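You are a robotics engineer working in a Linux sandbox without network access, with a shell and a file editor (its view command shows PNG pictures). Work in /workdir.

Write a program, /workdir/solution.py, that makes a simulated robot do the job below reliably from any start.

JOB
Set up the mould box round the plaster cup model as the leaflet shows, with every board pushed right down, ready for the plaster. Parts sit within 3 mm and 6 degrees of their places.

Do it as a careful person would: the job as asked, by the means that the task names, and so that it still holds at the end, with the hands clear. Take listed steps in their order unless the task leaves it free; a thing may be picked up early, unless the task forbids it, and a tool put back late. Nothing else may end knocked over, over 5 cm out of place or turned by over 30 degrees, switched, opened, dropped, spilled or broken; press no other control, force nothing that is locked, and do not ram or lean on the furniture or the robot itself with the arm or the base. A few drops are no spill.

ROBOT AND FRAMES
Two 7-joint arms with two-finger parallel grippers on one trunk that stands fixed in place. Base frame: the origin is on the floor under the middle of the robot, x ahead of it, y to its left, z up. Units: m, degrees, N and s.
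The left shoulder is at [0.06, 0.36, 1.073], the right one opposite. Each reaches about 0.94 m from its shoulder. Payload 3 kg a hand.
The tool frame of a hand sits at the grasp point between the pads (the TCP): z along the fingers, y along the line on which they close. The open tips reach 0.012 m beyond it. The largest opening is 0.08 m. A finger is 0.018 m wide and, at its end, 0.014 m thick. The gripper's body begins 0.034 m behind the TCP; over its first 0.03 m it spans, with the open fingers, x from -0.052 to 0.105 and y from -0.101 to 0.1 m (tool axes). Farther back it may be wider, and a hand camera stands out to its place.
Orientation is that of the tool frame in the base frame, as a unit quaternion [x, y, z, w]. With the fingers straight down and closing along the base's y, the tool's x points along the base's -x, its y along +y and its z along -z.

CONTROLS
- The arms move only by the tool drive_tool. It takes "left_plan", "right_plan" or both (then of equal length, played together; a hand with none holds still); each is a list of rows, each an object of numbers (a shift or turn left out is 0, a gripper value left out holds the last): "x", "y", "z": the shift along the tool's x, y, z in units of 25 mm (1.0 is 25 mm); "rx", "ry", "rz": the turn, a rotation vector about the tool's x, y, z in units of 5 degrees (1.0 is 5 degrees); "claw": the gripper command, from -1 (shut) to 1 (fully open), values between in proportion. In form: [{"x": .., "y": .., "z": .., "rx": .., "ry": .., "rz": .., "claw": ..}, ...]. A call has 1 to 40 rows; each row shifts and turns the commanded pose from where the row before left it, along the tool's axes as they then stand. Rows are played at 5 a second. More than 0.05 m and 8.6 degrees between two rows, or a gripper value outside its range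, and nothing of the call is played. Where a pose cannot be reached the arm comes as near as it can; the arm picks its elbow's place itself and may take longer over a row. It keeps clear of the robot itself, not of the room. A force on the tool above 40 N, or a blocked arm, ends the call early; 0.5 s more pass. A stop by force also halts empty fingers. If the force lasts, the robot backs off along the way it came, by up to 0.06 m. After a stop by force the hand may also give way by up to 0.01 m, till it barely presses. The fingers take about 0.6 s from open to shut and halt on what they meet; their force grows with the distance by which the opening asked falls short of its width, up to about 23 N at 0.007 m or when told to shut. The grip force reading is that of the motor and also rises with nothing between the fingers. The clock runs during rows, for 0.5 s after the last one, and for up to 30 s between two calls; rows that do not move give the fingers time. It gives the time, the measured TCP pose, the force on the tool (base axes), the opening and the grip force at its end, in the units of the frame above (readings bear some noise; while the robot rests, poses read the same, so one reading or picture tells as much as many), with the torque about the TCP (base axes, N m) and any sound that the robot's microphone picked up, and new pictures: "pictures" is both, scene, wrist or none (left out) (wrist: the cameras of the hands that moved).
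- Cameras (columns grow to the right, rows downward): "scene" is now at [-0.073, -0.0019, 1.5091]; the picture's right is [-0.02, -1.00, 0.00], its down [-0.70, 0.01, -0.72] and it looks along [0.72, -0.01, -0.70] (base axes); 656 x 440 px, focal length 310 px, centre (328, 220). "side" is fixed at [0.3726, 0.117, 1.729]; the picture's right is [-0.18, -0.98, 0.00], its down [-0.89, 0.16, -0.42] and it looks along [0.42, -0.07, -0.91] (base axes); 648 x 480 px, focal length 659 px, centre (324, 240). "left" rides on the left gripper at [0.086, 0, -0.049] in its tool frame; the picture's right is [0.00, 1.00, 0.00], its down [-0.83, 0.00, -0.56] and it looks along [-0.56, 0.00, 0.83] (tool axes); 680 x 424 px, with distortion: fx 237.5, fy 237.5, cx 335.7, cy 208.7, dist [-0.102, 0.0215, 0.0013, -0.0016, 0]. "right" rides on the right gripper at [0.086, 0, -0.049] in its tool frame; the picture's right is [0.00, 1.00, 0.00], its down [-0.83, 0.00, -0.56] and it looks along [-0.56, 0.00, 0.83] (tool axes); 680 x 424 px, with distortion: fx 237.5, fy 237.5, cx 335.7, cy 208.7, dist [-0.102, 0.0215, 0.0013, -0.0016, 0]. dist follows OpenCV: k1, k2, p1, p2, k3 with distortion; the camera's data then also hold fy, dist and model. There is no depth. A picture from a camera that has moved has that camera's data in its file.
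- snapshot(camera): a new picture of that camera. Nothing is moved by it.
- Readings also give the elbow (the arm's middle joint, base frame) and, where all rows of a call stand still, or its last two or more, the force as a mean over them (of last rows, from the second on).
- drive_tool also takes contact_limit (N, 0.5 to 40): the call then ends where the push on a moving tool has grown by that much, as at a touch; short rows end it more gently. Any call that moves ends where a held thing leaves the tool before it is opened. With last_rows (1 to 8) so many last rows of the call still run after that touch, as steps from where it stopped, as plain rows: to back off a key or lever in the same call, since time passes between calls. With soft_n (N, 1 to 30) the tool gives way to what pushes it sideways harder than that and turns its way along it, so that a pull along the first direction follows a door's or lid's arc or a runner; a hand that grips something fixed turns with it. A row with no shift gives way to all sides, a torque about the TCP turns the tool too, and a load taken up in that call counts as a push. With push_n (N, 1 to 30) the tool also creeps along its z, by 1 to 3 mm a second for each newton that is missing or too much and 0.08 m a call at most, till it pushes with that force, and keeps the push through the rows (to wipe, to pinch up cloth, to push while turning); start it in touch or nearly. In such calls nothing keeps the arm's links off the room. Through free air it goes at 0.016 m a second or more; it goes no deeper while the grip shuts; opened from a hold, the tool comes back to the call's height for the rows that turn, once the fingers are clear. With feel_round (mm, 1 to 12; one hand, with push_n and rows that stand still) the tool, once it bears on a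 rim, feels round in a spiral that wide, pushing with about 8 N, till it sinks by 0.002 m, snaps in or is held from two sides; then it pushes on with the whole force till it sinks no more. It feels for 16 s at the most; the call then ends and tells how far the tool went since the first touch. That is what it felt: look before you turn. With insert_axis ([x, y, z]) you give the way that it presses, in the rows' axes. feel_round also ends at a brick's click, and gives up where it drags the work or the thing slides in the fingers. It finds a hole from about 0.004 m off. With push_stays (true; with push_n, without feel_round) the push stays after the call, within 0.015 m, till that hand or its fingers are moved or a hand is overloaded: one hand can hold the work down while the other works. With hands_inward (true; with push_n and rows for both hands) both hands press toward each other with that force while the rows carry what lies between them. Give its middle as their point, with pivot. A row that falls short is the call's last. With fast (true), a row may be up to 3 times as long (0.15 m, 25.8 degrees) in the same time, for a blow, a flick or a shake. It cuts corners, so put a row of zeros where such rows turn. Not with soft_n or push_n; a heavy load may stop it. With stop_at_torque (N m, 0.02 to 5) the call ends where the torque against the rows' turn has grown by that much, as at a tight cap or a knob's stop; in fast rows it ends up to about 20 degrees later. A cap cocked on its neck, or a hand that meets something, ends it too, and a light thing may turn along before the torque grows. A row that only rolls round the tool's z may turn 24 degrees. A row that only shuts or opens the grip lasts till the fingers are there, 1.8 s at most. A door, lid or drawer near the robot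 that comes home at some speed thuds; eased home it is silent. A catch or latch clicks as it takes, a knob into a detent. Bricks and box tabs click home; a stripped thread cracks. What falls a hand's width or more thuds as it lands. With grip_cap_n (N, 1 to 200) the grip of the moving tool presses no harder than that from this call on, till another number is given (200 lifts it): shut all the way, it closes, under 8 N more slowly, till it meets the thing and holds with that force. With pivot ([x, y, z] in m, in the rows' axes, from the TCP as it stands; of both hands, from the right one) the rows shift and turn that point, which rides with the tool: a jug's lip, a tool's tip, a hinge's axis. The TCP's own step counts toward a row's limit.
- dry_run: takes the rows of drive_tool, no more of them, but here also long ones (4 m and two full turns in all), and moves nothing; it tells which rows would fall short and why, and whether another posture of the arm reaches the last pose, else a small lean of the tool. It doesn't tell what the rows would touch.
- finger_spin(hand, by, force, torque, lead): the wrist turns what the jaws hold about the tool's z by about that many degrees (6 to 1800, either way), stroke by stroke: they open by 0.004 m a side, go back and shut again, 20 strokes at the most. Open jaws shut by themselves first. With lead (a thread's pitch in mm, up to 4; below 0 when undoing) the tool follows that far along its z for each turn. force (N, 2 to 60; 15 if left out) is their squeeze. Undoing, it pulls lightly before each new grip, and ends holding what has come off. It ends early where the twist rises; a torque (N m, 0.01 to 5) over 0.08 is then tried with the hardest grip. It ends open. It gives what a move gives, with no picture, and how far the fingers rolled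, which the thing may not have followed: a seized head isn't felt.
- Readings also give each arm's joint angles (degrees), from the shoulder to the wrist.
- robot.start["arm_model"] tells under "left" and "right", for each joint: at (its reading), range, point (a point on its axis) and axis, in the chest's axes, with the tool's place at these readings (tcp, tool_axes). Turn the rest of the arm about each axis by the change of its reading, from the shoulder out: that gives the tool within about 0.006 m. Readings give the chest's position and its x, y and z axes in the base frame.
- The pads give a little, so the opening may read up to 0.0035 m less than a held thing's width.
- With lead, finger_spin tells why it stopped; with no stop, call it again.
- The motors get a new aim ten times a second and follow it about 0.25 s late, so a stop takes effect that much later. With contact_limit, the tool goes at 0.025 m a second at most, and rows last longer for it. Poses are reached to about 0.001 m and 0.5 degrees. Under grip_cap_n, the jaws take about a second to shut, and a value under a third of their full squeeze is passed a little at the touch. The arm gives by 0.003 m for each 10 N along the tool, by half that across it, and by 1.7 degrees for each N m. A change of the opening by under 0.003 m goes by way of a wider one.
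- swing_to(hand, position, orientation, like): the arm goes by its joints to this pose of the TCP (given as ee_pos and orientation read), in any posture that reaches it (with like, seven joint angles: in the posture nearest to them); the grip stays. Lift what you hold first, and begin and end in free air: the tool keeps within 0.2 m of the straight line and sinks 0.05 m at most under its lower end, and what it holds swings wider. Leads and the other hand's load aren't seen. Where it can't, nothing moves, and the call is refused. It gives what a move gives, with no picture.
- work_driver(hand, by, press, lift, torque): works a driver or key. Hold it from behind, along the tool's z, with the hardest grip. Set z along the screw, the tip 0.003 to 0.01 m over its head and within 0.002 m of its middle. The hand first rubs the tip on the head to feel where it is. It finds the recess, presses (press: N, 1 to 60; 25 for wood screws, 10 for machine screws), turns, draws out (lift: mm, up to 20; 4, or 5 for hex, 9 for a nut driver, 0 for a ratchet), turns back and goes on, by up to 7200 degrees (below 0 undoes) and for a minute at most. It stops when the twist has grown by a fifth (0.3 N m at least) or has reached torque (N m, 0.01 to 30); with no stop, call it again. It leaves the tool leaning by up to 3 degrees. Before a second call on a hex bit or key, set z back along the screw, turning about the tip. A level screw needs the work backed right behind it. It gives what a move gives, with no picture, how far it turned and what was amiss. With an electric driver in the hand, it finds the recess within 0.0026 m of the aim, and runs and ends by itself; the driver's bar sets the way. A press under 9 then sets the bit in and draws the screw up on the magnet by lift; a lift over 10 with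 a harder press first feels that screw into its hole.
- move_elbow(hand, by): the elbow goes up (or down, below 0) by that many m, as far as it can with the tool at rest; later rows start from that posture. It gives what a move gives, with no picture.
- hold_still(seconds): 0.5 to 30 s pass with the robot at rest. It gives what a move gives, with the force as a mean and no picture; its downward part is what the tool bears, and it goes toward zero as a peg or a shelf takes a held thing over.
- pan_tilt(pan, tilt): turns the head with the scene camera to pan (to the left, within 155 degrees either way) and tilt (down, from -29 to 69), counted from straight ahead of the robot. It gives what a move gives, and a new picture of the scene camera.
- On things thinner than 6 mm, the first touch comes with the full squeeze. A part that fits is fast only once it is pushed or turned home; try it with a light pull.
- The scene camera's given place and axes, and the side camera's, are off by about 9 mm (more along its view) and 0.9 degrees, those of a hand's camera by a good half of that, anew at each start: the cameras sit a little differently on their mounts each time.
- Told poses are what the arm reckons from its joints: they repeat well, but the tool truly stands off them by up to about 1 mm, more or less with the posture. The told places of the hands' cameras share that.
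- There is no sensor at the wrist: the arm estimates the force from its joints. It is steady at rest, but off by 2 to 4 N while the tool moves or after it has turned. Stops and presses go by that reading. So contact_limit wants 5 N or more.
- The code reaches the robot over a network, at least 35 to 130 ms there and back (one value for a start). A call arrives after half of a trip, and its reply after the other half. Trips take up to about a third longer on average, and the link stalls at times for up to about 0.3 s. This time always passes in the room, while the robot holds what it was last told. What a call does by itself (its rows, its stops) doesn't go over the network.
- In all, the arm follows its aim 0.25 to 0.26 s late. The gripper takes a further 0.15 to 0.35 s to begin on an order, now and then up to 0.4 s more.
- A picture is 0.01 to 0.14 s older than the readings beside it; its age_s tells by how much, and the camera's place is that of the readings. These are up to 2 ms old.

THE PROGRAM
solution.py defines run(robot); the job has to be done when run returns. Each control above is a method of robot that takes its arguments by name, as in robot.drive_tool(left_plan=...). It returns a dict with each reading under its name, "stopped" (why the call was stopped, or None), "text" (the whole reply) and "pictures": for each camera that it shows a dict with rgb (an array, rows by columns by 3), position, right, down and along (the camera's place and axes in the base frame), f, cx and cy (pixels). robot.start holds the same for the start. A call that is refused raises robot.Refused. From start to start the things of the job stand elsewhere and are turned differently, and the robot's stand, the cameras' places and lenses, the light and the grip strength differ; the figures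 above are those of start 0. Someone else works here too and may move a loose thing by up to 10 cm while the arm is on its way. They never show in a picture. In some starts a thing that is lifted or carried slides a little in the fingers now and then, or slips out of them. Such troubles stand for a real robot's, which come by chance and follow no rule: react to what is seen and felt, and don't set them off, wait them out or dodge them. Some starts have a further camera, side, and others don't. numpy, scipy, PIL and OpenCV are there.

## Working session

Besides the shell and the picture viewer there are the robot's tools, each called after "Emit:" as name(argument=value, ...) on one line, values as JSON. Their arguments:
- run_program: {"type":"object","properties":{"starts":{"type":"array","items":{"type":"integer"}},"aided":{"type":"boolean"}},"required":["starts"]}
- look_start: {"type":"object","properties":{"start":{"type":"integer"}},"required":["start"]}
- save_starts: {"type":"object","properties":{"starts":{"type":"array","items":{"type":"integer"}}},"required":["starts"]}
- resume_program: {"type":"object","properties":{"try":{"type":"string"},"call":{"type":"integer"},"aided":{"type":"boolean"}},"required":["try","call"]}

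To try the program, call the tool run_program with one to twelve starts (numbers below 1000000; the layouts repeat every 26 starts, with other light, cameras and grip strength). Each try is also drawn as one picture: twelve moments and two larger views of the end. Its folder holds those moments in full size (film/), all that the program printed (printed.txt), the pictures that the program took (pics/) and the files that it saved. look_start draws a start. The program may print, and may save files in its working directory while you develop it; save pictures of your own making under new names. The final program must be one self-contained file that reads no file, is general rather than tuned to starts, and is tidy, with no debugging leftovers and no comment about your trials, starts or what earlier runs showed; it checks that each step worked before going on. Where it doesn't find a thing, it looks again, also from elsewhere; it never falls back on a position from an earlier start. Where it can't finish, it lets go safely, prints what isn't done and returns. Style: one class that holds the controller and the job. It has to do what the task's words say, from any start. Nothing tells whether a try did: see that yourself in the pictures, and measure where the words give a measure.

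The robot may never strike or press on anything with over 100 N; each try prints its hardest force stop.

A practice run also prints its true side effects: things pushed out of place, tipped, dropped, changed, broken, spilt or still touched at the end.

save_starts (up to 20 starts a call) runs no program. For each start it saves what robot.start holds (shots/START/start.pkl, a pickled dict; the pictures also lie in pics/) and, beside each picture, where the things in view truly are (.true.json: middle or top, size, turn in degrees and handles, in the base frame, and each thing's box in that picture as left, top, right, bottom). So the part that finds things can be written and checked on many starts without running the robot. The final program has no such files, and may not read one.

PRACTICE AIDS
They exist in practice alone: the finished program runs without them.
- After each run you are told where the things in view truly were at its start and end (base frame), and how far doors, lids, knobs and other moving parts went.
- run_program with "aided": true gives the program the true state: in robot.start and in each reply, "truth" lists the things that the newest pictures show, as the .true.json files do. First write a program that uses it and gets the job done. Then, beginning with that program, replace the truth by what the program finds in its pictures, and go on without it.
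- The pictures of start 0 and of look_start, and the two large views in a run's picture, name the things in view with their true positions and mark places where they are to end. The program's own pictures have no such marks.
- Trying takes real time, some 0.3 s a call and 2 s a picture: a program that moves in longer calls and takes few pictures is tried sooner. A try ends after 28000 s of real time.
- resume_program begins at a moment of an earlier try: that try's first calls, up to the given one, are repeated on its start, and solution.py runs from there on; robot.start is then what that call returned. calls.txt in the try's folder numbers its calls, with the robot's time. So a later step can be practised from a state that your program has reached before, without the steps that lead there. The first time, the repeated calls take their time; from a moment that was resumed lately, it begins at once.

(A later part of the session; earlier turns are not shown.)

View /tmp/m.png

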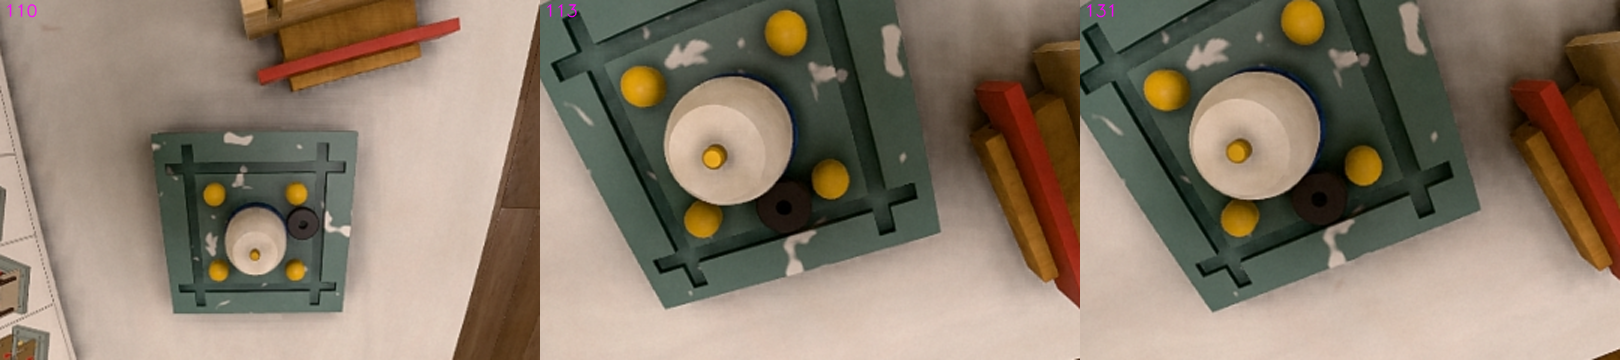

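```bash
cd /workdir && wc -l src/*.py && cat src/a_head.py src/b_motion.py
```

```text
   464 src/a_head.py
   171 src/b_motion.py
   264 src/c_vision.py
   391 src/d_find.py
   226 src/e_plan.py
   337 src/f_job.py
   169 src/g_rescue.py
    84 src/h_run.py
  2106 total
"""Set up the mould box round the plaster cup model, in the leaflet's order.

Lengths are in metres and angles in degrees. A pose is a 4 x 4 matrix in the base frame.
A part's own frame has its origin in the middle of its underside, with z up.
"""
from collections import Counter
from functools import cache, partial
from itertools import combinations, product
from types import SimpleNamespace as Record

import cv2
import numpy as np
from scipy.ndimage import distance_transform_edt, gaussian_filter, map_coordinates
from scipy.optimize import least_squares
from scipy.spatial import ConvexHull, KDTree
from scipy.spatial.transform import Rotation

TABLE = 0.74
PLATE_HALF, PLATE_THICK = 0.09, 0.024
PLATE_TOP = TABLE + PLATE_THICK
GROOVE_AT, GROOVE_WIDTH, GROOVE_HALF, GROOVE_DEPTH = 0.0595, 0.0097, 0.0803, 0.005
PIN_AT, PIN_HEIGHT = 0.0375, 0.008
SPINDLE_RADIUS, SPINDLE_HEIGHT = 0.006, 0.034
BOARD_HALF, BOARD_THICK, BEVEL = 0.08, 0.009, 0.0007
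RACK_HALF, RACK_FLOOR, RACK_HEIGHT, RACK_PITCH = 0.055, 0.006, 0.022, 0.037
LEAFLET_HEIGHT = 0.27
MAP_HALF, MAP_CELL = 0.48, 0.004

# Round parts: (radius, height) of their outline from the bottom up.
ROUND = {
    'key': [(0.0093, 0.0), (0.0093, 0.009), (0.0084, 0.0118), (0.0066, 0.0140), (0.0036, 0.0156), (0.001, 0.016)],
    'collar': [(0.0293, 0.0), (0.0293, 0.0112), (0.0285, 0.012)],
    'cup': [(0.027, 0.0), (0.0268, 0.012), (0.0255, 0.024), (0.0225, 0.036), (0.0175, 0.045)],
    'ring': [(0.0148, 0.0), (0.0148, 0.0092), (0.014, 0.010)],
}
DISCS = ('collar', 'ring')
WAIST = {'key': 0.005, 'collar': 0.006, 'cup': 0.011, 'ring': 0.005}
CUP_PIN = [(0.004, 0.045), (0.004, 0.051), (0.003, 0.052)]
# Boards: height, and their cuts as (place along the board, depth); a depth below 0 is cut from below.
BOARD = {
    'pale': (0.085, [(-GROOVE_AT, 0.0425), (GROOVE_AT, 0.0425)]),
    'dark': (0.085, [(-GROOVE_AT, -0.0425), (0.0, 0.008), (GROOVE_AT, -0.0425)]),
    'bar': (0.034, [(-GROOVE_AT, -0.004), (GROOVE_AT, -0.004)]),
}
NAMES = {'key': 'mould key', 'collar': 'pouring collar', 'cup': 'cup model', 'ring': 'foot ring',
         'pale': 'pale board', 'dark': 'dark board', 'bar': 'bridge bar'}
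# The leaflet's steps: the part, its place on the plate (x toward the leaflet) and its turn there.
STEPS = [('key', (x * PIN_AT, y * PIN_AT, PLATE_THICK), 0.0) for x, y in product((1, -1), (-1, 1))] \
    + [('collar', (0.0, 0.0, PLATE_THICK), 0.0), ('cup', (0.0, 0.0, PLATE_THICK + 0.012), 0.0),
       ('ring', (0.0, 0.0, PLATE_THICK + 0.057), 0.0)] \
    + [('pale', (x * GROOVE_AT, 0.0, PLATE_THICK - GROOVE_DEPTH), 90.0) for x in (1, -1)] \
    + [('dark', (0.0, y * GROOVE_AT, PLATE_THICK - GROOVE_DEPTH), 0.0) for y in (1, -1)] \
    + [('bar', (0.0, 0.0, PLATE_THICK - GROOVE_DEPTH + 0.073), 90.0)]
# The heights over its seat from which and to which a part is lowered past each rim that it may catch on.
GATES = {'key': [(0.014, -0.004)], 'collar': [(0.04, -0.004)], 'cup': [(0.028, -0.004)], 'ring': [(0.013, -0.004)],
         'pale': [(0.011, -0.003)], 'dark': [(0.091, 0.047), (0.047, 0.0365)], 'bar': [(0.018, -0.003)]}
# How a thing is held: its width, and the height of the fingertips above its underside.
HOLD = {'key': (0.0186, 0.002), 'collar': (0.0586, 0.002), 'cup': (0.054, 0.008), 'ring': (0.0296, 0.002),
        'pale': (BOARD_THICK, 0.062), 'dark': (BOARD_THICK, 0.062), 'bar': (BOARD_THICK, 0.0195),
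        'spindle': (2 * SPINDLE_RADIUS, 0.019), 'cup top': (0.049, 0.029)}
GRIP_ALONG = {'pale': (0.0, -0.018, 0.018, -0.036, 0.036), 'dark': (-0.009, 0.009, -0.018, 0.018, -0.036, 0.036),
              'bar': (0.0, -0.018, 0.018, -0.036, 0.036, -0.054, 0.054, -0.07, 0.07)}

# How well a pixel matches a material. Its red and its blue are logarithms of their ratio to its green,
# and its light is its brightest channel, all counted from the colour of the table.
MATERIALS = {
    'table': lambda red, blue, light: ramp(light, 0.35, 0.5) * band(red, -0.1, 0.13, 0.05) * band(blue, -0.18, 0.14, 0.06),
    'plate': lambda red, blue, light: ramp(red, -0.08, -0.18) * band(blue, -0.3, 0.17, 0.1),
    'key': lambda red, blue, light: ramp(blue, -0.3, -0.6) * ramp(red + 0.3 * blue, 0.12, 0.04) * ramp(light, 0.3, 0.45),
    'brass': lambda red, blue, light: ramp(blue, -0.15, -0.4) * ramp(red + 0.3 * blue, 0.14, 0.06) * ramp(light, 0.3, 0.45),
    'collar': lambda red, blue, light: ramp(blue, 0.15, 0.3) * ramp(red, -0.05, -0.15),
    'cup': lambda red, blue, light: ramp(light, 0.35, 0.5) * band(red, -0.09, 0.15, 0.06) * band(blue, -0.33, 0.17, 0.1),
    'ring': lambda red, blue, light: ramp(light, 0.7, 0.4) * band(red, -0.14, 0.2 + ramp(light, 0.26, 0.0), 0.07)
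    * band(blue, -0.21 - 3.0 * ramp(light, 0.26, 0.0), 0.25, 0.1),
    'black': lambda red, blue, light: MATERIALS['ring'](red, blue, 0.5 * light) * ramp(light, 0.65, 0.12),
    'pale': lambda red, blue, light: band(red, 0.045, 0.37, 0.06) * ramp(blue, -0.06, -0.13) * ramp(light - red, 0.0, 0.2),
    'dark': lambda red, blue, light: band(red, 0.16, 0.78, 0.15) * ramp(light, 0.8, 0.62) * ramp(blue + 2.6 * red, -0.15, 0.05),
    'pale top': lambda red, blue, light: band(red, 0.04, 0.22, 0.06) * band(blue, -0.5, -0.08, 0.07) * ramp(light, 0.7, 0.9),
    'dark top': lambda red, blue, light: band(red, 0.26, 0.6, 0.14) * band(light, 0.33, 0.68, 0.12) * ramp(blue, -0.9, -0.7),
    'bar': lambda red, blue, light: ramp(red, 0.6, 0.8) * ramp(light, 0.15, 0.28),
}

HANDS = ('left', 'right')
OTHER = {'left': 'right', 'right': 'left'}
WRIST_BACK, WRIST_OFFSET, ARM_LENGTH = 0.207, 0.088, 0.719
TURN_MIDDLE, TURN_RANGE = {'left': -45.0, 'right': 45.0}, 150.0
EASY_POSTURE = [0.0, -30.0, 0.0, 150.0, 0.0, 60.0, 0.0]
OPEN, SWAP_OPENING, TIP = 0.08, 0.035, 0.012
HIGH, HOVER, EASY_REACH, HANDS_APART = 1.05, 0.06, 0.778, 0.3
OVER_ALL = PLATE_TOP + 0.095
# How a board may have slid in the fingers: by how much it has sunk, and by how much it has swung.
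SLIDES = list(product((0.004, 0.008, 0.013, 0.018), (0.0, -4.0, 4.0)))
SWINGS = [(0.0, swing) for swing in range(-120, 121, 6)]
# Where to try next, in a part's own x and y, when it has come down on a rim.
HOPS = 0.0011 * np.array([(0, 0), (0, 0), (1, 0), (-1, 0), (0, 1), (0, -1), (2, 0), (-2, 0)])


class Stuck(Exception):
    """The job can't go on."""


def pose(place=(0.0, 0.0, 0.0), yaw=0.0, pitch=0.0):
    """A frame at this place, turned about the vertical and then about its own y."""
    cy, sy, cp, sp = np.cos(np.radians(yaw)), np.sin(np.radians(yaw)), np.cos(np.radians(pitch)), np.sin(np.radians(pitch))
    return np.array([[cy * cp, -sy, cy * sp, place[0]], [sy * cp, cy, sy * sp, place[1]],
                     [-sp, 0.0, cp, place[2]], [0.0, 0.0, 0.0, 1.0]])


def hand_pose(place, yaw=0.0, tilt=0.0):
    """Fingers down, the camera looking toward yaw; a tilt above 0 leans the fingertips that way."""
    return pose(place, yaw, 180.0 - tilt)


def rigid(place, matrix):
    out = np.eye(4)
    out[:3, :3], out[:3, 3] = matrix, place
    return out


def nudge(step):
    """The frame for a shift (first three numbers) and a rotation vector (last three)."""
    return rigid(step[:3], Rotation.from_rotvec(step[3:]).as_matrix())


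def inverse(frame):
    return rigid(-frame[:3, :3].T @ frame[:3, 3], frame[:3, :3].T)


def apply(frame, points):
    return np.asarray(points) @ frame[:3, :3].T + frame[:3, 3]


def shifted(frame, shift):
    return rigid(frame[:3, 3] + shift, frame[:3, :3])


def raised(frame, height):
    return shifted(frame, (0.0, 0.0, height))


def gap(first, second):
    """The level distance between two frames."""
    return np.linalg.norm(first[:2, 3] - second[:2, 3])


def yaw_of(frame):
    return np.degrees(np.arctan2(-frame[0, 1], frame[1, 1]))


def wrap(angle, period=360.0):
    return (angle + period / 2) % period - period / 2


def heading(angle):
    return np.array([np.cos(np.radians(angle)), np.sin(np.radians(angle)), 0.0])


def unit(vectors):
    return vectors / np.maximum(np.linalg.norm(vectors, axis=-1, keepdims=True), 1e-12)


def ramp(value, zero, one):
    return np.clip((value - zero) / (one - zero), 0.0, 1.0)


def band(value, low, high, soft):
    return ramp(value, low - soft / 2, low + soft / 2) * ramp(value, high + soft / 2, high - soft / 2)


def corners(low, high):
    return np.array(list(product(*zip(low, high))))


def finger_boxes(opening):
    """Both fingers as boxes (low corner, high corner) in the tool frame."""
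    half = opening / 2
    steps = [(0.0092, 0.0, 0.0145, -0.008, 0.012), (0.0095, 0.006, 0.020, -0.018, -0.008),
             (0.0105, 0.003, 0.027, -0.036, -0.018)]
    boxes = []
    for wide, inner, outer, top, tip in steps:
        boxes.append(((-wide, half + inner, top), (wide, half + outer, tip)))
        boxes.append(((-wide, -half - outer, top), (wide, -half - inner, tip)))
    return boxes


def body_boxes():
    """The gripper's body, its camera and the wrist as boxes in the tool frame."""
    return [((-0.022, -0.102, -0.06), (0.022, 0.102, -0.034)), ((-0.033, -0.104, -0.13), (0.033, 0.104, -0.06)),
            ((-0.054, -0.02, -0.10), (-0.02, 0.02, -0.04)), ((0.072, -0.018, -0.09), (0.113, 0.018, -0.055)),
            ((0.083, -0.018, -0.06), (0.10, 0.018, -0.043)), ((0.03, -0.01, -0.10), (0.08, 0.01, -0.062)),
            ((-0.06, -0.09, -0.28), (0.06, 0.09, -0.11))]


def part_boxes(kind):
    """A part as boxes in its own frame."""
    if kind == 'plate':
        return [((-PLATE_HALF, -PLATE_HALF, 0.0), (PLATE_HALF, PLATE_HALF, PLATE_THICK))]
    if kind == 'slot':
        return [((-RACK_HALF, -RACK_PITCH / 2, -RACK_FLOOR), (RACK_HALF, RACK_PITCH / 2, RACK_HEIGHT - RACK_FLOOR))]
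    if kind == 'spindle':
        return [((-SPINDLE_RADIUS, -SPINDLE_RADIUS, 0.0), (SPINDLE_RADIUS, SPINDLE_RADIUS, SPINDLE_HEIGHT))]
    if kind in ROUND:
        rings = ROUND[kind] + (CUP_PIN if kind == 'cup' else [])
        return [((-r, -r, z0), (r, r, z1)) for (r, z0), (_, z1) in zip(rings, rings[1:]) if z1 > z0]
    height, cuts = BOARD[kind]
    spans, start = [], -BOARD_HALF
    for at, depth in cuts:
        spans.append((start, at - GROOVE_WIDTH / 2, 0.0, height))
        start = at + GROOVE_WIDTH / 2
        spans.append((at - GROOVE_WIDTH / 2, start, max(0.0, -depth), height - max(0.0, depth)))
    spans.append((start, BOARD_HALF, 0.0, height))
    return [((x0, -BOARD_THICK / 2, z0), (x1, BOARD_THICK / 2, z1)) for x0, x1, z0, z1 in spans]


def box_skin(low, high, cell=0.004):
    """Points all over a box's faces."""
    axes = [np.linspace(a, b, int((b - a) / cell) + 2) for a, b in zip(low, high)]
    points = np.stack(np.meshgrid(*axes), -1).reshape(-1, 3)
    return points[((points == low) | (points == high)).any(1)]


@cache
def part_skin(kind):
    """Points all over a part, in its own frame."""
    if kind == 'plate':
        return np.vstack([box_skin((-PLATE_HALF, -PLATE_HALF, PLATE_THICK / 2), (PLATE_HALF, PLATE_HALF, PLATE_THICK), 0.006)]
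                         + [round_skin([(0.003, PIN_HEIGHT)], 6) + (x, y, PLATE_THICK) for x, y in product((-PIN_AT, PIN_AT), repeat=2)])
    if kind == 'slot':
        return box_skin(*part_boxes(kind)[0], 0.006)
    if kind == 'spindle':
        return round_skin([(SPINDLE_RADIUS, z) for z in np.linspace(0.0, SPINDLE_HEIGHT, 8)], 12)
    if kind in BOARD:
        return box_skin((-BOARD_HALF, -BOARD_THICK / 2, 0.0), (BOARD_HALF, BOARD_THICK / 2, BOARD[kind][0]), 0.006)
    radii, heights = np.transpose(ROUND[kind] + (CUP_PIN if kind == 'cup' else []))
    return round_skin([(np.interp(z, heights, radii), z) for z in np.linspace(0.0, heights[-1], int(heights[-1] / 0.003) + 2)], 32)


def hull_samples(kind, count, random):
    """Points strewn over a part's hull, counted from its middle, their normals scaled by area, and that middle."""
    skin = part_skin(kind)
    middle = (skin.min(0) + skin.max(0)) / 2
    hull = ConvexHull(skin - middle)
    triangles = hull.points[hull.simplices]
    areas = np.linalg.norm(np.cross(*(triangles[:, 1:] - triangles[:, :1]).transpose(1, 0, 2)), axis=1)
    chosen = np.searchsorted(np.cumsum(areas), (np.arange(count) + 0.5) / count * areas.sum())
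    points = (random.dirichlet(np.ones(3), count)[..., None] * triangles[chosen]).sum(1)
    return points, hull.equations[chosen, :3] * hull.area / count, middle


def distance(points, boxes):
    """The least distance from the points to the boxes; below 0 where a point is inside one."""
    if not len(points):
        return np.inf
    low, high = np.array(boxes).transpose(1, 0, 2)[:, :, None]
    beyond = np.maximum(low - points, points - high)
    return float((np.linalg.norm(np.maximum(beyond, 0.0), axis=-1) + np.minimum(beyond.max(-1), 0.0)).min())


def tip_pose(tilt):
    """The pose of a hand whose pads have their lowest part just over the origin."""
    frame = hand_pose((0.0, 0.0, 0.0), 0.0, tilt)
    touch, corner = apply(frame, [(0.005 * np.clip(tilt / 30.0, -1, 1), 0.0, TIP), (0.009 * np.sign(tilt), 0.0, TIP)])
    return shifted(frame, (-touch[0], 0.0, -corner[2]))


def grip_pose(kind, tilt, along=0.0):
    """The hand's pose in the frame of the thing that it holds."""
    return shifted(tip_pose(tilt), (along, 0.0, HOLD[kind][1]))


def standing(kind, grip):
    """The frame of a part just over the origin, held with this grip as nearly upright as the table lets the hand tilt."""
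    if kind in BOARD:
        return np.eye(4)
    frame = tip_pose(np.clip(np.degrees(np.arctan2(-grip[2, 0], -grip[2, 2])), -42.0, 26.0)) @ inverse(grip)
    skin = apply(frame, part_skin(kind))
    return shifted(frame, -np.r_[skin[:, :2].mean(0), min(skin[:, 2].min(), 0.0)])


def every_way_up(kind, frame):
    """A round part at this frame, turned every way about its middle; the cup is turned about its pin."""
    pivot, step = (pose((0.0, 0.0, CUP_PIN[0][1] + 0.0035)), 20) if kind == 'cup' else (pose(part_skin(kind).mean(0)), 45)
    return [pose((frame @ pivot)[:3, 3], yaw, lean) @ inverse(pivot) for lean in range(0, 91 if kind in DISCS else 181, step)
            for yaw in np.linspace(0.0, 360.0, 1 + int(360 / step * np.sin(np.radians(lean))), endpoint=False)]


def round_grips(kind, frame):
    """Ways to take a round part that lies at this frame, as (cost, the hand's pose in that frame, the width that it holds)."""
    for yaw, tilt in product(range(0, 360, 20), (0, 15, -20, -40)):
        yield 0.01 * abs(tilt), pose(yaw=yaw) @ grip_pose(kind, tilt), HOLD[kind][0]
    waist, toward = apply(frame, (0.0, 0.0, WAIST[kind])), np.degrees(np.arctan2(frame[1, 2], frame[0, 2]))
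    for yaw, tilt, dip in product(range(0, 360, 30 if kind == 'key' else 180), (0, 14, 28, -15, -30, -45), (0.007, 0.0035)):
        grip = inverse(frame) @ raised(pose(waist, toward + yaw), -dip) @ tip_pose(tilt)
        lean = np.degrees(np.arccos(np.clip(standing(kind, grip)[2, 2], -1.0, 1.0)))
< truncated lines 305-361 >
...box in boxes)


def between_pads(held):
    """A part's frame in the tool's, once the pads have squared it."""
    frame = pose((held[0, 3], 0.0, held[2, 3]), 0.0, np.degrees(np.arctan2(held[0, 2], held[2, 2])))
    return frame if held[1, 1] > 0.0 else frame @ pose(yaw=180.0)


def first_hit(eye, points, solids, margin):
    """At what share of the way from the eye to each point it meets one of the solids, each a frame with its boxes."""
    out = np.full(len(points), np.inf)
    for frame, boxes in solids:
        back = inverse(frame)
        start = apply(back, eye)
        way = apply(back, points) - start
        way[np.abs(way) < 1e-9] = 1e-9
        for low, high in boxes:
            a, b = (np.array(low) - margin - start) / way, (np.array(high) + margin - start) / way
            enter, leave = np.minimum(a, b).max(1), np.maximum(a, b).min(1)
            out = np.where((enter < leave) & (leave > 0.0), np.minimum(out, enter), out)
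    return out


def hidden(eye, points, solids, margin):
    return first_hit(eye, points, solids, margin) < 1.0


def plate_edges(eye):
    """Points on the edges of the plate's top, their direction, the side that looks brighter, and no creases."""
    rows = []
    beside = np.r_[np.linspace(-0.05, 0.05, 26), -0.077, -0.073, -0.069, 0.069, 0.073, 0.077]
    for quarter in range(4):
        turn = pose((0.0, 0.0, PLATE_THICK), 90.0 * quarter)
        edge = [(GROOVE_AT + side * GROOVE_WIDTH / 2, y, side) for side in (-1, 1) for y in beside]
        edge += [(GROOVE_HALF, side * GROOVE_AT + y, 1) for side in (-1, 1) for y in (-0.002, 0.0, 0.002)]
        if eye @ turn[:3, 0] < PLATE_HALF:
            edge += [(PLATE_HALF, y, 1) for y in np.linspace(-0.085, 0.085, 30)]
        edge = np.array(edge)
        rows.append((apply(turn, edge * (1, 1, 0)), np.tile(turn[:3, 1], (len(edge), 1)), edge[:, 2:] * turn[:3, 0],
                     np.zeros(len(edge), bool)))
    return [np.concatenate(column) for column in zip(*rows)]


def round_skin(rings, count=90):
    angle = np.linspace(0, 2 * np.pi, count, endpoint=False)
    return np.vstack([np.c_[r * np.cos(angle), r * np.sin(angle), np.full(count, z)] for r, z in rings])


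def round_edges(rings, eye, count=48):
    """Points on the outline of a round body as seen from the eye, their direction, the way out, and no creases."""
    skin = round_skin(rings)
    along = unit(skin.mean(0) - eye)
    across = unit(np.cross(along, (0.31, 0.53, 0.79)))
    flat = (skin - eye) @ np.c_[across, np.cross(along, across)] / ((skin - eye) @ along)[:, None]
    order = cv2.convexHull((flat * 1000).astype(np.float32), returnPoints=False)[:, 0]
    order = np.r_[order, order[0]]
    run = np.r_[0, np.cumsum(np.linalg.norm(np.diff(flat[order], axis=0), axis=1))]
    at = (np.arange(count) + 0.5) / count * run[-1]
    points = np.stack([np.interp(at, run, skin[order, axis]) for axis in range(3)], 1)
    tangents = unit(np.diff(skin[order], axis=0))[np.searchsorted(run, at) - 1]
    return points, tangents, points - skin.mean(0), np.zeros(count, bool)


def board_edges(kind, eye):
    """Points on the edges of a board as seen from the eye, their direction, the way out, and which are creases."""
    height, cuts = BOARD[kind]
    x, y, z = np.eye(3)
    half = GROOVE_WIDTH / 2
    rims = [(side * BOARD_HALF * x, side * BOARD_HALF * x + height * z, side * x) for side in (-1, 1)]
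    knees = []
    for level, up in ((height, 1), (0.0, -1)):
        mine = [(at, abs(depth)) for at, depth in cuts if depth * up > 0]
        stops = [-BOARD_HALF] + [at + side * half for at, _ in mine for side in (-1, 1)] + [BOARD_HALF]
        for a, b in zip(stops[::2], stops[1::2]):
            rims.append((a * x + level * z, b * x + level * z, up * z))
            knees += [(a * x + level * z, -x, up * z), (b * x + level * z, x, up * z)]
        for (at, depth), side in product(mine, (-1, 1)):
            mouth = (at + side * half) * x + level * z
            rims.append((mouth, mouth - up * depth * z, -side * x))
    edges = [(a + side * BOARD_THICK / 2 * y, b + side * BOARD_THICK / 2 * y, face, side * y)
             for a, b, face in rims for side in (-1, 1)]
    edges += [(knee - BOARD_THICK / 2 * y, knee + BOARD_THICK / 2 * y, first, second) for knee, first, second in knees]
    rows = []
    for a, b, first, second in edges:
        facing = unit(eye - a) @ np.c_[first, second]
        crease = facing.min() > 0.08 and (b - a)[0] == 0.0
        if facing.max() < 0.0 or (facing.min() > 0.0 and not crease):
            continue
        length = np.linalg.norm(b - a)
        count = max(7, int(length / 0.004))
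        spare = min(0.002, length / 3)
        points = a + np.linspace(spare, length - spare, count)[:, None] * unit(b - a)
        out = unit(np.cross(b - a, points - eye))
        out *= np.sign(out @ (first + second))[:, None]
        inset = (first + second) / 2 if crease else np.where((out @ first > out @ second)[:, None], second, first)
        rows.append((points - BEVEL * inset, np.tile(unit(b - a), (count, 1)), out, np.full(count, crease)))
    points, tangents, outward, creases = (np.concatenate(column) for column in zip(*rows))
    shown = ~hidden(eye, points + 0.0012 * np.where(creases[:, None], unit(eye - points), outward), [(np.eye(4), part_boxes(kind))], -0.0003)
    return points[shown], tangents[shown], outward[shown], creases[shown]


def shape_of(kind, screens, offset=np.eye(4)):
    """What to look for of a thing: its edges, the material inside them, and the solids that may hide them."""
    if kind == 'plate':
        edges, material = plate_edges, None
    elif kind == 'cup':
        edges, material = partial(round_edges, CUP_PIN), 'brass'
    elif kind == 'cup body':
        edges, material = partial(round_edges, ROUND['cup']), 'cup'
    else:
        edges, material = partial(board_edges, kind) if kind in BOARD else partial(round_edges, ROUND[kind]), kind
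    return Record(edges=edges, material=material, screens=screens, offset=offset)


class MouldBox:
    """The controller of the two arms, and the job."""

    def __init__(self, robot):
        self.robot = robot
        self.reading = dict(robot.start)
        chest = rigid(robot.start['chest position'], np.array(robot.start['chest axes']).T)
        self.shoulder = {hand: apply(chest, robot.start['arm_model'][hand]['point'][1]) for hand in HANDS}
        self.home = {hand: hand_pose((place[0] + 0.36, place[1] * 1.06, HIGH + 0.02)) for hand, place in self.shoulder.items()}
        self.aim = {hand: self.tool(hand) for hand in HANDS}
        self.told_mount = {hand: inverse(self.tool(hand)) @ self.told_camera(robot.start['pictures'][hand])
                           for hand in HANDS}
        self.mount = dict(self.told_mount)
        self.white = {}
        self.random = np.random.default_rng(0)
        self.plate = self.middle = self.leaflet = None
        self.table_map = self.ground = self.backdrop = None
        self.rack, self.stands = [], []
        self.clutter = np.zeros((0, 3))
        self.loose = []
        self.refused = []
        self.active = None
        self.load = None
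        self.cramped = set()
        self.rescues = 0
        self.steps = [Record(kind=kind, seat=pose(place, yaw), done=False, checked=False, source=None, tries=0, slips=0, proud=0.0)
                      for kind, place, yaw in STEPS]

    # ------------------------------------------------------------------ moving

    def call(self, control, **arguments):
        try:
            reply = getattr(self.robot, control)(**arguments)
        except self.robot.Refused as refusal:
            reply = {'stopped': f'refused: {refusal}', 'text': ''}
        self.reading.update(reply)
        return reply

    def tool(self, hand):
        """The measured pose of a hand."""
        return rigid(self.reading[hand + '_ee_pos'], Rotation.from_quat(self.reading[hand + '_orientation']).as_matrix())

    def opening(self, hand):
        return self.reading[hand + '_opening']

    def force(self, hand):
        return np.array(self.reading[hand + '_ft_force'])

    def azimuth(self, hand, place):
        return np.degrees(np.arctan2(place[1] - self.shoulder[hand][1], place[0] - self.shoulder[hand][0]))

    def wrist_turn(self, hand, frame):
        """The hand's yaw counted from the way the arm points, on the side to which the wrist can turn."""
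        return wrap(yaw_of(frame) - self.azimuth(hand, frame[:3, 3]) - TURN_MIDDLE[hand]) + TURN_MIDDLE[hand]

    def slack(self, hand, frame):
        """How far the arm is from being stretched at this pose."""
        way = frame[:3, 3] - WRIST_BACK * frame[:3, 2] - self.shoulder[hand]
        along = way @ frame[:3, 2]
        return ARM_LENGTH - np.hypot(along, np.sqrt(max(way @ way - along ** 2, 0.0)) - WRIST_OFFSET)

    def between(self, hand, start, goal, step=0.04, turn=8.0):
        """The poses of a straight move, which turns the way round that the wrist allows."""
        yaws = [self.wrist_turn(hand, end) + self.azimuth(hand, end[:3, 3]) for end in (start, goal)]
        leans = [pose(yaw=-yaw)[:3, :3] @ end[:3, :3] for yaw, end in zip(yaws, (start, goal))]
        lean = Rotation.from_matrix(leans[0].T @ leans[1]).as_rotvec()
        shift = goal[:3, 3] - start[:3, 3]
        angle = abs(yaws[1] - yaws[0]) + np.degrees(np.linalg.norm(lean))
        count = int(np.ceil(max(np.linalg.norm(shift) / step, angle / turn, 1.0)))
        return [pose(start[:3, 3] + t * shift, yaws[0] + t * (yaws[1] - yaws[0]))
                @ rigid((0, 0, 0), leans[0] @ Rotation.from_rotvec(t * lean).as_matrix())
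                for t in np.arange(1, count + 1) / count]

    @staticmethod
    def rows(start, path):
        out = []
        for here, there in zip([start] + path, path):
            step = inverse(here) @ there
            turn = Rotation.from_matrix(step[:3, :3]).as_rotvec(degrees=True)
            out.append(dict(zip(('x', 'y', 'z', 'rx', 'ry', 'rz'), map(float, np.r_[step[:3, 3] / 0.025, turn / 5.0]))))
        return out

    def path(self, hand, goals, step, turn=8.0):
        poses = [self.aim[hand]]
        for goal in goals:
            poses += self.between(hand, poses[-1], goal, step, turn)
        return poses[1:]

    def reachable(self, hand, *goals):
        """Whether the arm could go through these poses from where it is."""
        rows = self.rows(self.aim[hand], self.path(hand, goals, 0.3, 30.0))
        reply = self.call('dry_run', **{hand + '_plan': rows})
        return not reply['stopped'] and 'short' not in reply['text']

    def move(self, hand, *goals, step=0.04, rest=1, opening=None, leg=40, **options):
        """Go through these poses, so many rows at a time. Returns why the move was stopped, or None."""
        rows = self.rows(self.aim[hand], self.path(hand, goals, step) + [goals[-1]] * rest)
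        if opening is not None:
            rows[0]['claw'] = float(np.clip(2 * opening / OPEN - 1, -1, 1))
        for first in range(0, len(rows), leg):
            if first and not options:
                self.raise_elbow(hand)
            stopped = self.call('drive_tool', **{hand + '_plan': rows[first:first + leg]}, **options)['stopped']
            if stopped:
                self.aim[hand] = self.tool(hand)
                return stopped
        self.aim[hand] = goals[-1]
        return None

    def by_wall(self, hand):
        """Whether this arm may be close to a wall; the leaflet stands in front of one."""
        return self.leaflet is None or (self.leaflet[:3, 3] - self.shoulder[hand]) @ heading(yaw_of(self.leaflet)) < 0.15

    def raise_elbow(self, hand):
        """Take the elbow back up if it has swung out sideways."""
        across = heading(self.azimuth(hand, apply(self.tool(hand), (0.0, 0.0, -WRIST_BACK))) + 90.0)
        aside = (self.reading[hand + '_elbow'] - self.shoulder[hand]) @ across
        if abs(aside) > (0.045 if self.by_wall(hand) else 0.09):
            self.call('move_elbow', hand=hand, by=0.2)
            self.note('elbow', hand, float(aside), float((self.reading[hand + '_elbow'] - self.shoulder[hand]) @ across), self.reading[hand + '_joint angles'])

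    def miss(self, hand, goal, point=(0.0, 0.0, 0.0)):
        """What the hand lacks to be at the goal, in base axes: the shift of a point that it carries, and the turn."""
        tool = self.tool(hand)
        return apply(goal, point) - apply(tool, point), Rotation.from_matrix(goal[:3, :3] @ tool[:3, :3].T).as_rotvec(degrees=True)

    def settle(self, hand, goal, point=(0.0, 0.0, 0.0), near=0.0006, square=0.35, tries=4):
        """In free air, take out what is left of the error, on those axes where it is over half a step of the arm."""
        for _ in range(tries):
            turn = self.miss(hand, goal)[1]
            turn = turn * (np.abs(turn) > square)
            shift = self.miss(hand, goal, np.multiply(point, not turn.any()))[0]
            shift = shift * (np.abs(shift) > near)
            if not (shift.any() or turn.any()):
                break
            self.aim[hand] = rigid(goal[:3, 3] - shift, Rotation.from_rotvec(-turn, degrees=True).as_matrix() @ goal[:3, :3])
            self.move(hand, goal)

    def go(self, hand, *goals, **options):
        """A move through free air. Returns whether the hand has arrived."""
        if self.move(hand, *goals, leg=3 if self.by_wall(hand) else 12, **options):
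            return False
        self.raise_elbow(hand)
        self.settle(hand, goals[-1], near=0.002, square=1.0, tries=2)
        shift, turn = self.miss(hand, goals[-1])
        return np.linalg.norm(shift) < 0.005 and np.linalg.norm(turn) < 2.5

    def set_fingers(self, hand, opening):
        self.call('drive_tool', **{hand + '_plan': [{'claw': float(np.clip(2 * opening / OPEN - 1, -1, 1))}]})

    def within_reach(self, hand, frame, spare=0.025):
        """This pose, drawn in toward the shoulder as far as is needed."""
        while self.slack(hand, frame) < spare:
            frame = shifted(frame, -0.005 * heading(self.azimuth(hand, frame[:3, 3])))
        return frame

    def park(self, hand):
        """Take a hand up and back to its own side."""
        here, home = self.aim[hand], self.home[hand]
        if np.linalg.norm(here[:3, 3] - home[:3, 3]) > 0.01:
            self.go(hand, self.within_reach(hand, raised(here, max(0.0, HIGH - here[2, 3])), 0.005), home, step=0.048)
        if self.wound(hand):
            self.call('swing_to', hand=hand, position=home[:3, 3].tolist(), like=EASY_POSTURE,
                      orientation=Rotation.from_matrix(home[:3, :3]).as_quat().tolist())
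            self.aim[hand] = self.tool(hand)
            self.note('swung', hand, self.reading[hand + '_joint angles'])

    def wound(self, hand):
        """Whether the shoulder has turned so far round that its stops would be in the way."""
        return abs(self.reading[hand + '_joint angles'][0]) > 100.0
```

```bash
cd /workdir && cat src/c_vision.py
```

```text
    # ------------------------------------------------------------------ cameras

    @staticmethod
    def told_camera(picture):
        axes = Rotation.from_matrix(np.c_[picture['right'], picture['down'], picture['along']]).as_matrix()
        return rigid(picture['position'], axes)

    def make_view(self, camera, picture):
        view = Record(camera=camera, rgb=picture['rgb'], told=self.told_camera(picture),
                      focal=np.array([picture['f'], picture.get('fy', picture['f'])]),
                      centre=np.array([picture['cx'], picture['cy']]),
                      dist=np.array(picture.get('dist', np.zeros(5)), float), tool=None, colours={})
        if camera in HANDS:
            view.tool, view.opening = self.tool(camera), self.opening(camera)
        return view

    def look(self, camera):
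        return self.make_view(camera, self.call('snapshot', camera=camera)['pictures'][camera])

    def camera_pose(self, view):
        return view.told if view.tool is None else view.tool @ self.mount[view.camera]

    def eye(self, view):
        return self.camera_pose(view)[:3, 3]

    def project(self, view, points, camera=None):
        """Pixels of base-frame points; what is behind or far beside the camera lands outside the picture."""
        local = apply(inverse(self.camera_pose(view) if camera is None else camera), points)
        depth = np.maximum(local[..., 2], 1e-6)
        x, y = np.clip(local[..., 0] / depth, -3, 3), np.clip(local[..., 1] / depth, -3, 3)
        k1, k2, p1, p2, k3 = view.dist
        r2 = x * x + y * y
        gain = 1 + r2 * (k1 + r2 * (k2 + r2 * k3))
        bent = np.stack([x * gain + 2 * p1 * x * y + p2 * (r2 + 2 * x * x),
                         y * gain + p1 * (r2 + 2 * y * y) + 2 * p2 * x * y], -1)
        return bent * view.focal + view.centre

    def rays(self, view, pixels):
        """Unit directions in the base frame through these pixels."""
        lens = np.array([[view.focal[0], 0, view.centre[0]], [0, view.focal[1], view.centre[1]], [0, 0, 1]])
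        flat = cv2.undistortPointsIter(np.array(pixels, float).reshape(-1, 1, 2), lens, view.dist, None, None,
                                       (cv2.TERM_CRITERIA_COUNT, 30, 0))[:, 0]
        return unit(np.c_[flat, np.ones(len(flat))]) @ self.camera_pose(view)[:3, :3].T

    def clear_pixels(self, view, bodies=()):
        """1 where the picture shows the room, 0 on the hand itself and on these clouds of points."""
        mask = np.ones(view.rgb.shape[:2], np.float32)
        if view.tool is not None:
            bodies = [*bodies] + [apply(view.tool, box_skin(np.array(low) - 0.003, np.array(high) + 0.003, 0.01))
                                  for low, high in finger_boxes(view.opening) + body_boxes()[:1]]
        for body in bodies:
            ahead = apply(inverse(self.camera_pose(view)), body)
            body = body[np.hypot(*ahead[:, :2].T) < 2.6 * ahead[:, 2]]
            if len(body):
                cv2.fillConvexPoly(mask, cv2.convexHull(self.project(view, body).round().astype(np.int32)), 0.0)
        return mask

    @staticmethod
    def grid(middle, half, cell, height):
        """Points of a level square, as rows along y and columns along x."""
        steps = np.arange(-round(half / cell), round(half / cell) + 1) * cell
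        x, y = np.meshgrid(middle[0] + steps, middle[1] + steps)
        return np.stack([x, y, np.full_like(x, height)], -1)

    def sample(self, view, points, *images):
        """The images' values where these gridded points appear; 0 outside the picture."""
        pixels = self.project(view, points).astype(np.float32)
        return [cv2.remap(image, pixels[..., 0], pixels[..., 1], cv2.INTER_LINEAR) for image in images]

    def measure_white(self, view, middle):
        """The table's colour in this camera, against which the others are judged."""
        pixels, = self.sample(view, self.grid(middle, 0.2, 0.005, TABLE), view.rgb.astype(np.float32))
        pixels = pixels[pixels.sum(-1) > 0]
        bright = pixels[pixels.min(1) > 0.75 * np.percentile(pixels.min(1), 90)]
        return np.median(bright, axis=0)

    def colour(self, view, name):
        """How much each pixel looks like the named material, from 0 to 1."""
        if name not in view.colours:
            rgb = cv2.GaussianBlur(view.rgb.astype(np.float32), (0, 0), 0.7) / self.white[view.camera].astype(np.float32)
            red, _, blue = np.moveaxis(np.log((rgb + 0.04) / (rgb[..., 1:2] + 0.04)), -1, 0)
            # Where the red channel is at its limit, a warm colour is redder than it reads.
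            red += ramp(view.rgb[..., 0], 245.0, 253.0) * np.maximum(np.minimum(-0.6 * blue, 0.13) - red, 0.0)
            view.colours[name] = MATERIALS[name](red, blue, rgb.max(-1)).astype(np.float32)
        return view.colours[name]

    # ------------------------------------------------------------------ fitting models to pictures

    def find_edges(self, view, frame, edges, shape, reach):
        """Look across each edge of a model for the picture's: (which are in view, how plain each is, pixels, normals).

        If the shape has a material, the edge is one at which that ends or has a crease; if not, one that gets brighter.
        """
        points, tangents, outward, creases = edges
        points, tangents, outward = apply(frame, points), tangents @ frame[:3, :3].T, outward @ frame[:3, :3].T
        pixels = self.project(view, points)
        along = unit(self.project(view, points + 1e-4 * tangents) - pixels)
        normal = np.c_[along[:, 1], -along[:, 0]]
        normal *= np.sign(((self.project(view, points + 1e-4 * unit(outward)) - pixels) * normal).sum(1))[:, None]
        steps = np.arange(-reach - 2.0, reach + 2.01, 0.5)
        spots = pixels[:, None, None] + steps[:, None, None] * normal[:, None, None] \
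            + np.array([-1.0, 0.0, 1.0])[:, None] * along[:, None, None]

        def across(image):
            return map_coordinates(image, (spots[..., 1], spots[..., 0]), order=1, mode='nearest').mean(2)

        smooth = cv2.GaussianBlur(view.rgb.astype(np.float32), (0, 0), 0.8)
        profile = np.stack([across(smooth[..., channel]) for channel in range(3)], -1)
        slope = (profile[:, 2:] - profile[:, :-2]) / (profile.mean((1, 2))[:, None, None] + 20.0)
        slope = gaussian_filter(slope, (0, 1.0, 0), mode='nearest')[:, 3:-3]
        if shape.material is None:
            strength = slope.mean(-1)
            score = np.sqrt(np.maximum(strength, 0.0))
        else:
            strength = np.linalg.norm(slope, axis=-1) / np.sqrt(3)
            match = across(self.colour(view, shape.material))
            inner, outer = match[:, :-8], match[:, 8:]
            score = np.sqrt(strength) * np.where(creases[:, None], 0.4 + 0.4 * np.maximum(inner, outer),
                                                 (0.4 + 0.6 * inner) * (1.0 - 0.6 * outer))
        steps = steps[4:-4]
        peak = (strength[:, 1:-1] >= strength[:, 2:]) & (strength[:, 1:-1] > strength[:, :-2])
        score = score[:, 1:-1] * peak * (1.0 - 0.5 * (steps[1:-1] / reach) ** 2)
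        each, best = np.arange(len(points)), score.argmax(1) + 1
        before, top, after = (strength[each, best + side] for side in (-1, 0, 1))
        offset = steps[best] + 0.25 * (before - after) / np.minimum(before - 2 * top + after, -1e-9)
        size = np.array(view.rgb.shape[1::-1])
        hand = [(view.tool, finger_boxes(view.opening) + body_boxes()[:1])]
        seen = ((pixels > 4) & (pixels < size - 5)).all(1) & ~hidden(self.eye(view), points, hand + shape.screens, 0.001)
        plain = score.max(1) * (seen & (score.max(1) > 0.05) & (top > 0.012))
        return seen, plain, pixels + offset[:, None] * normal, normal

    def fit(self, views, place, shapes, spread, reaches, mounts=None):
        """Fit a model to the pictures.

        place(numbers) is the model's pose, and mounts(numbers) the camera's pose on the hand if that is sought too.
        spread tells how far the numbers may be from 0. Returns them, the share of the edges in view that fit,
        and how plain those are that run across the model's length.
        """
        spread = np.array(spread)
        numbers = np.zeros(len(spread))
        for reach in reaches:
            found, marks = [], []
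            for view, shape in product(views, shapes):
                frame = place(numbers) @ shape.offset
                points, tangents, *_ = edges = shape.edges(apply(inverse(frame), self.eye(view)))
                seen, plain, pixels, normal = self.find_edges(view, frame, edges, shape, reach)
                good = plain > 0
                found.append((view, apply(shape.offset, points[good]), pixels[good], normal[good]))
                marks.append(np.c_[plain, np.abs(tangents[:, 0]) < 0.5][seen])

            def errors(scaled):
                frame = place(scaled * spread)
                mount = mounts and mounts(scaled * spread)
                return np.concatenate([
                    ((self.project(view, apply(frame, points), None if mount is None else view.tool @ mount) - pixels)
                     * normal).sum(1) for view, points, pixels, normal in found])

            scale = max(0.5, reach / 5)

            def softened(scaled):
                error = errors(scaled) / scale
                return np.r_[np.sign(error) * np.sqrt(np.log1p(error ** 2)), scaled]

            numbers = least_squares(softened, numbers / spread, max_nfev=25).x * spread
            if mounts:
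                self.mount[views[0].camera] = mounts(numbers)
        close = np.abs(errors(numbers / spread)) < 1.0
        plain, crosswise = np.vstack(marks).T
        return Record(numbers=numbers, frame=place(numbers), count=int(close.sum()), share=close.sum() / max(len(plain), 1),
                      ends=(plain * crosswise)[plain > 0][close].sum() / max(crosswise.sum(), 8))

    # ------------------------------------------------------------------ the plate

    def spot_plate(self, view):
        """Where a green square of the plate's size lies on the table in a far view, or None."""
        cell, middle = 0.006, np.array([0.65, 0.0, TABLE])
        points = self.grid(middle, 0.7, cell, PLATE_TOP)
        self.white[view.camera] = np.median(view.rgb[view.rgb.min(-1) > np.percentile(view.rgb.min(-1), 80)], axis=0)
        green, = self.sample(view, points, self.colour(view, 'plate'))
        best = (0.35, None)
        for yaw in range(0, 90, 10):
            far = np.abs(apply(pose(yaw=-yaw), self.grid((0, 0), 0.18, cell, 0.0))).max(-1)
            inside, around = far < PLATE_HALF, (far > PLATE_HALF + 0.015) & (far < PLATE_HALF + 0.045)
            score = cv2.filter2D(green, -1, (inside / inside.sum() - around / around.sum()).astype(np.float32))
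            if score.max() > best[0]:
                best = (score.max(), pose(points.reshape(-1, 3)[score.argmax()] - (0, 0, PLATE_THICK), yaw))
        return best[1]

    def search_plate(self, view, guess, span, yaws, lifts=(0.0,)):
        """The pose near the guess at which the plate's edges best meet those of the picture."""
        cell = 0.001
        green = self.colour(view, 'plate')
        shade = np.log(cv2.GaussianBlur(view.rgb[..., 1].astype(np.float32), (0, 0), 0.7) + 15.0)
        near_green = cv2.dilate(cv2.GaussianBlur(green, (0, 0), 1.0), np.ones((5, 5))) * self.clear_pixels(view)
        points, _, outward, _ = plate_edges(apply(inverse(guess), self.eye(view)))
        seen = ~hidden(self.eye(view), apply(guess, points), self.solids(), 0.001)
        best = (-np.inf, guess)
        for lift in lifts:
            level = self.grid(guess[:3, 3], span + 0.13, cell, guess[2, 3] + PLATE_THICK + lift)
            flat, weight = self.sample(view, level, shade, near_green)
            slopes = np.gradient(cv2.GaussianBlur(flat, (0, 0), 1.0))[::-1]
            damp = cv2.erode(weight, np.ones((2, 2))) / (np.hypot(*slopes) + 0.04)
            slopes = [cv2.GaussianBlur(slope * damp, (0, 0), 1.0) for slope in slopes]
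            for yaw in yaws:
                turn = pose(yaw=yaw_of(guess) + yaw)
                column, row = (apply(turn, points[seen])[:, :2] / cell + 130).round().astype(int).T
                score = 0.0
                for slope, lean in zip(slopes, apply(turn, outward[seen]).T):
                    kernel = np.zeros((261, 261), np.float32)
                    np.add.at(kernel, (row, column), lean)
                    score = score + cv2.matchTemplate(slope, kernel, cv2.TM_CCORR)
                if score.max() > best[0]:
                    row, column = np.unravel_index(score.argmax(), score.shape)
                    best = (score.max(), shifted(turn, level[row + 130, column + 130] - (0, 0, PLATE_THICK)))
        return best[1]

    def fit_plate(self, view, guess, held=()):
        """Fit the plate together with the boards that stand in it."""
        self.plate = guess
        shapes = [shape_of('plate', self.solids() + list(held))]
        shapes += [shape_of(step.kind, self.solids(step) + list(held) + [(guess, part_boxes('plate'))], step.seat)
                   for step in self.steps if step.done and step.kind in BOARD]
        return self.fit([view], lambda n: shifted(guess, n[:3]) @ pose(yaw=n[3]), shapes, (0.01, 0.01, 0.0003, 3.0), (4, 2.5, 2))

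    def follow_plate(self, view, held=()):
        """Bring the plate's pose up to date from one picture. Returns whether it was seen."""
        before = self.plate
        for span, yaws in ((0.0, ()), (0.02, np.arange(-6, 6.1, 2)), (0.13, np.arange(-45, 45, 3))):
            self.plate = before
            fit = self.fit_plate(view, self.search_plate(view, before, span, yaws) if span else before, held)
            if fit.share > 0.62 and fit.count > 50:
                self.plate = fit.frame
                return True
        self.plate = before
        return False

    def calibrate(self, views):
        """Find how a hand's camera truly sits, from its views of the plate. Returns whether they all agree."""
        hand = views[0].camera
        told, start = self.told_mount[hand], self.plate
        shapes, sightings = [shape_of('plate', self.solids())], []
        for view in views:
            rough = self.search_plate(view, start, 0.05, np.arange(-4.5, 4.6, 1.5), np.arange(-0.03, 0.031, 0.005))
            fit = self.fit([view], lambda n: rough @ nudge(n), shapes, (0.01, 0.01, 0.01, 0.02, 0.02, 0.05), (5, 3, 2))
            if fit.share < 0.5 or fit.count < 80:
                return False
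            sightings.append((view, inverse(view.tool @ told) @ fit.frame))
        marks = corners((-0.07, -0.07, PLATE_THICK), (0.07, 0.07, PLATE_THICK))

        def plate(n):
            return shifted(pose((*start[:2, 3], TABLE), yaw_of(start) + n[3]), n[:3])

        def errors(n):
            gaps = [apply(view.tool @ told @ nudge(n[4:]) @ seen, marks) - apply(plate(n), marks) for view, seen in sightings]
            return np.r_[np.ravel(gaps) / 0.001, n[2] / 0.0005, n[4:] / 0.01]

        first = least_squares(errors, np.zeros(10), loss='soft_l1', x_scale=0.01).x
        self.mount[hand] = told @ nudge(first[4:])
        fit = self.fit(views, lambda n: plate(np.r_[first[:2] + n[:2], n[2], first[3] + n[3]]),
                       shapes, (0.01, 0.01, 0.0001, 3.0) + (0.01,) * 6, (4, 2.5, 2),
                       mounts=lambda n: told @ nudge(first[4:] + n[4:]))
        self.plate = fit.frame
        return fit.share > 0.7 and all(gap(self.fit_plate(view, fit.frame).frame, fit.frame) < 0.001 for view in views)
```

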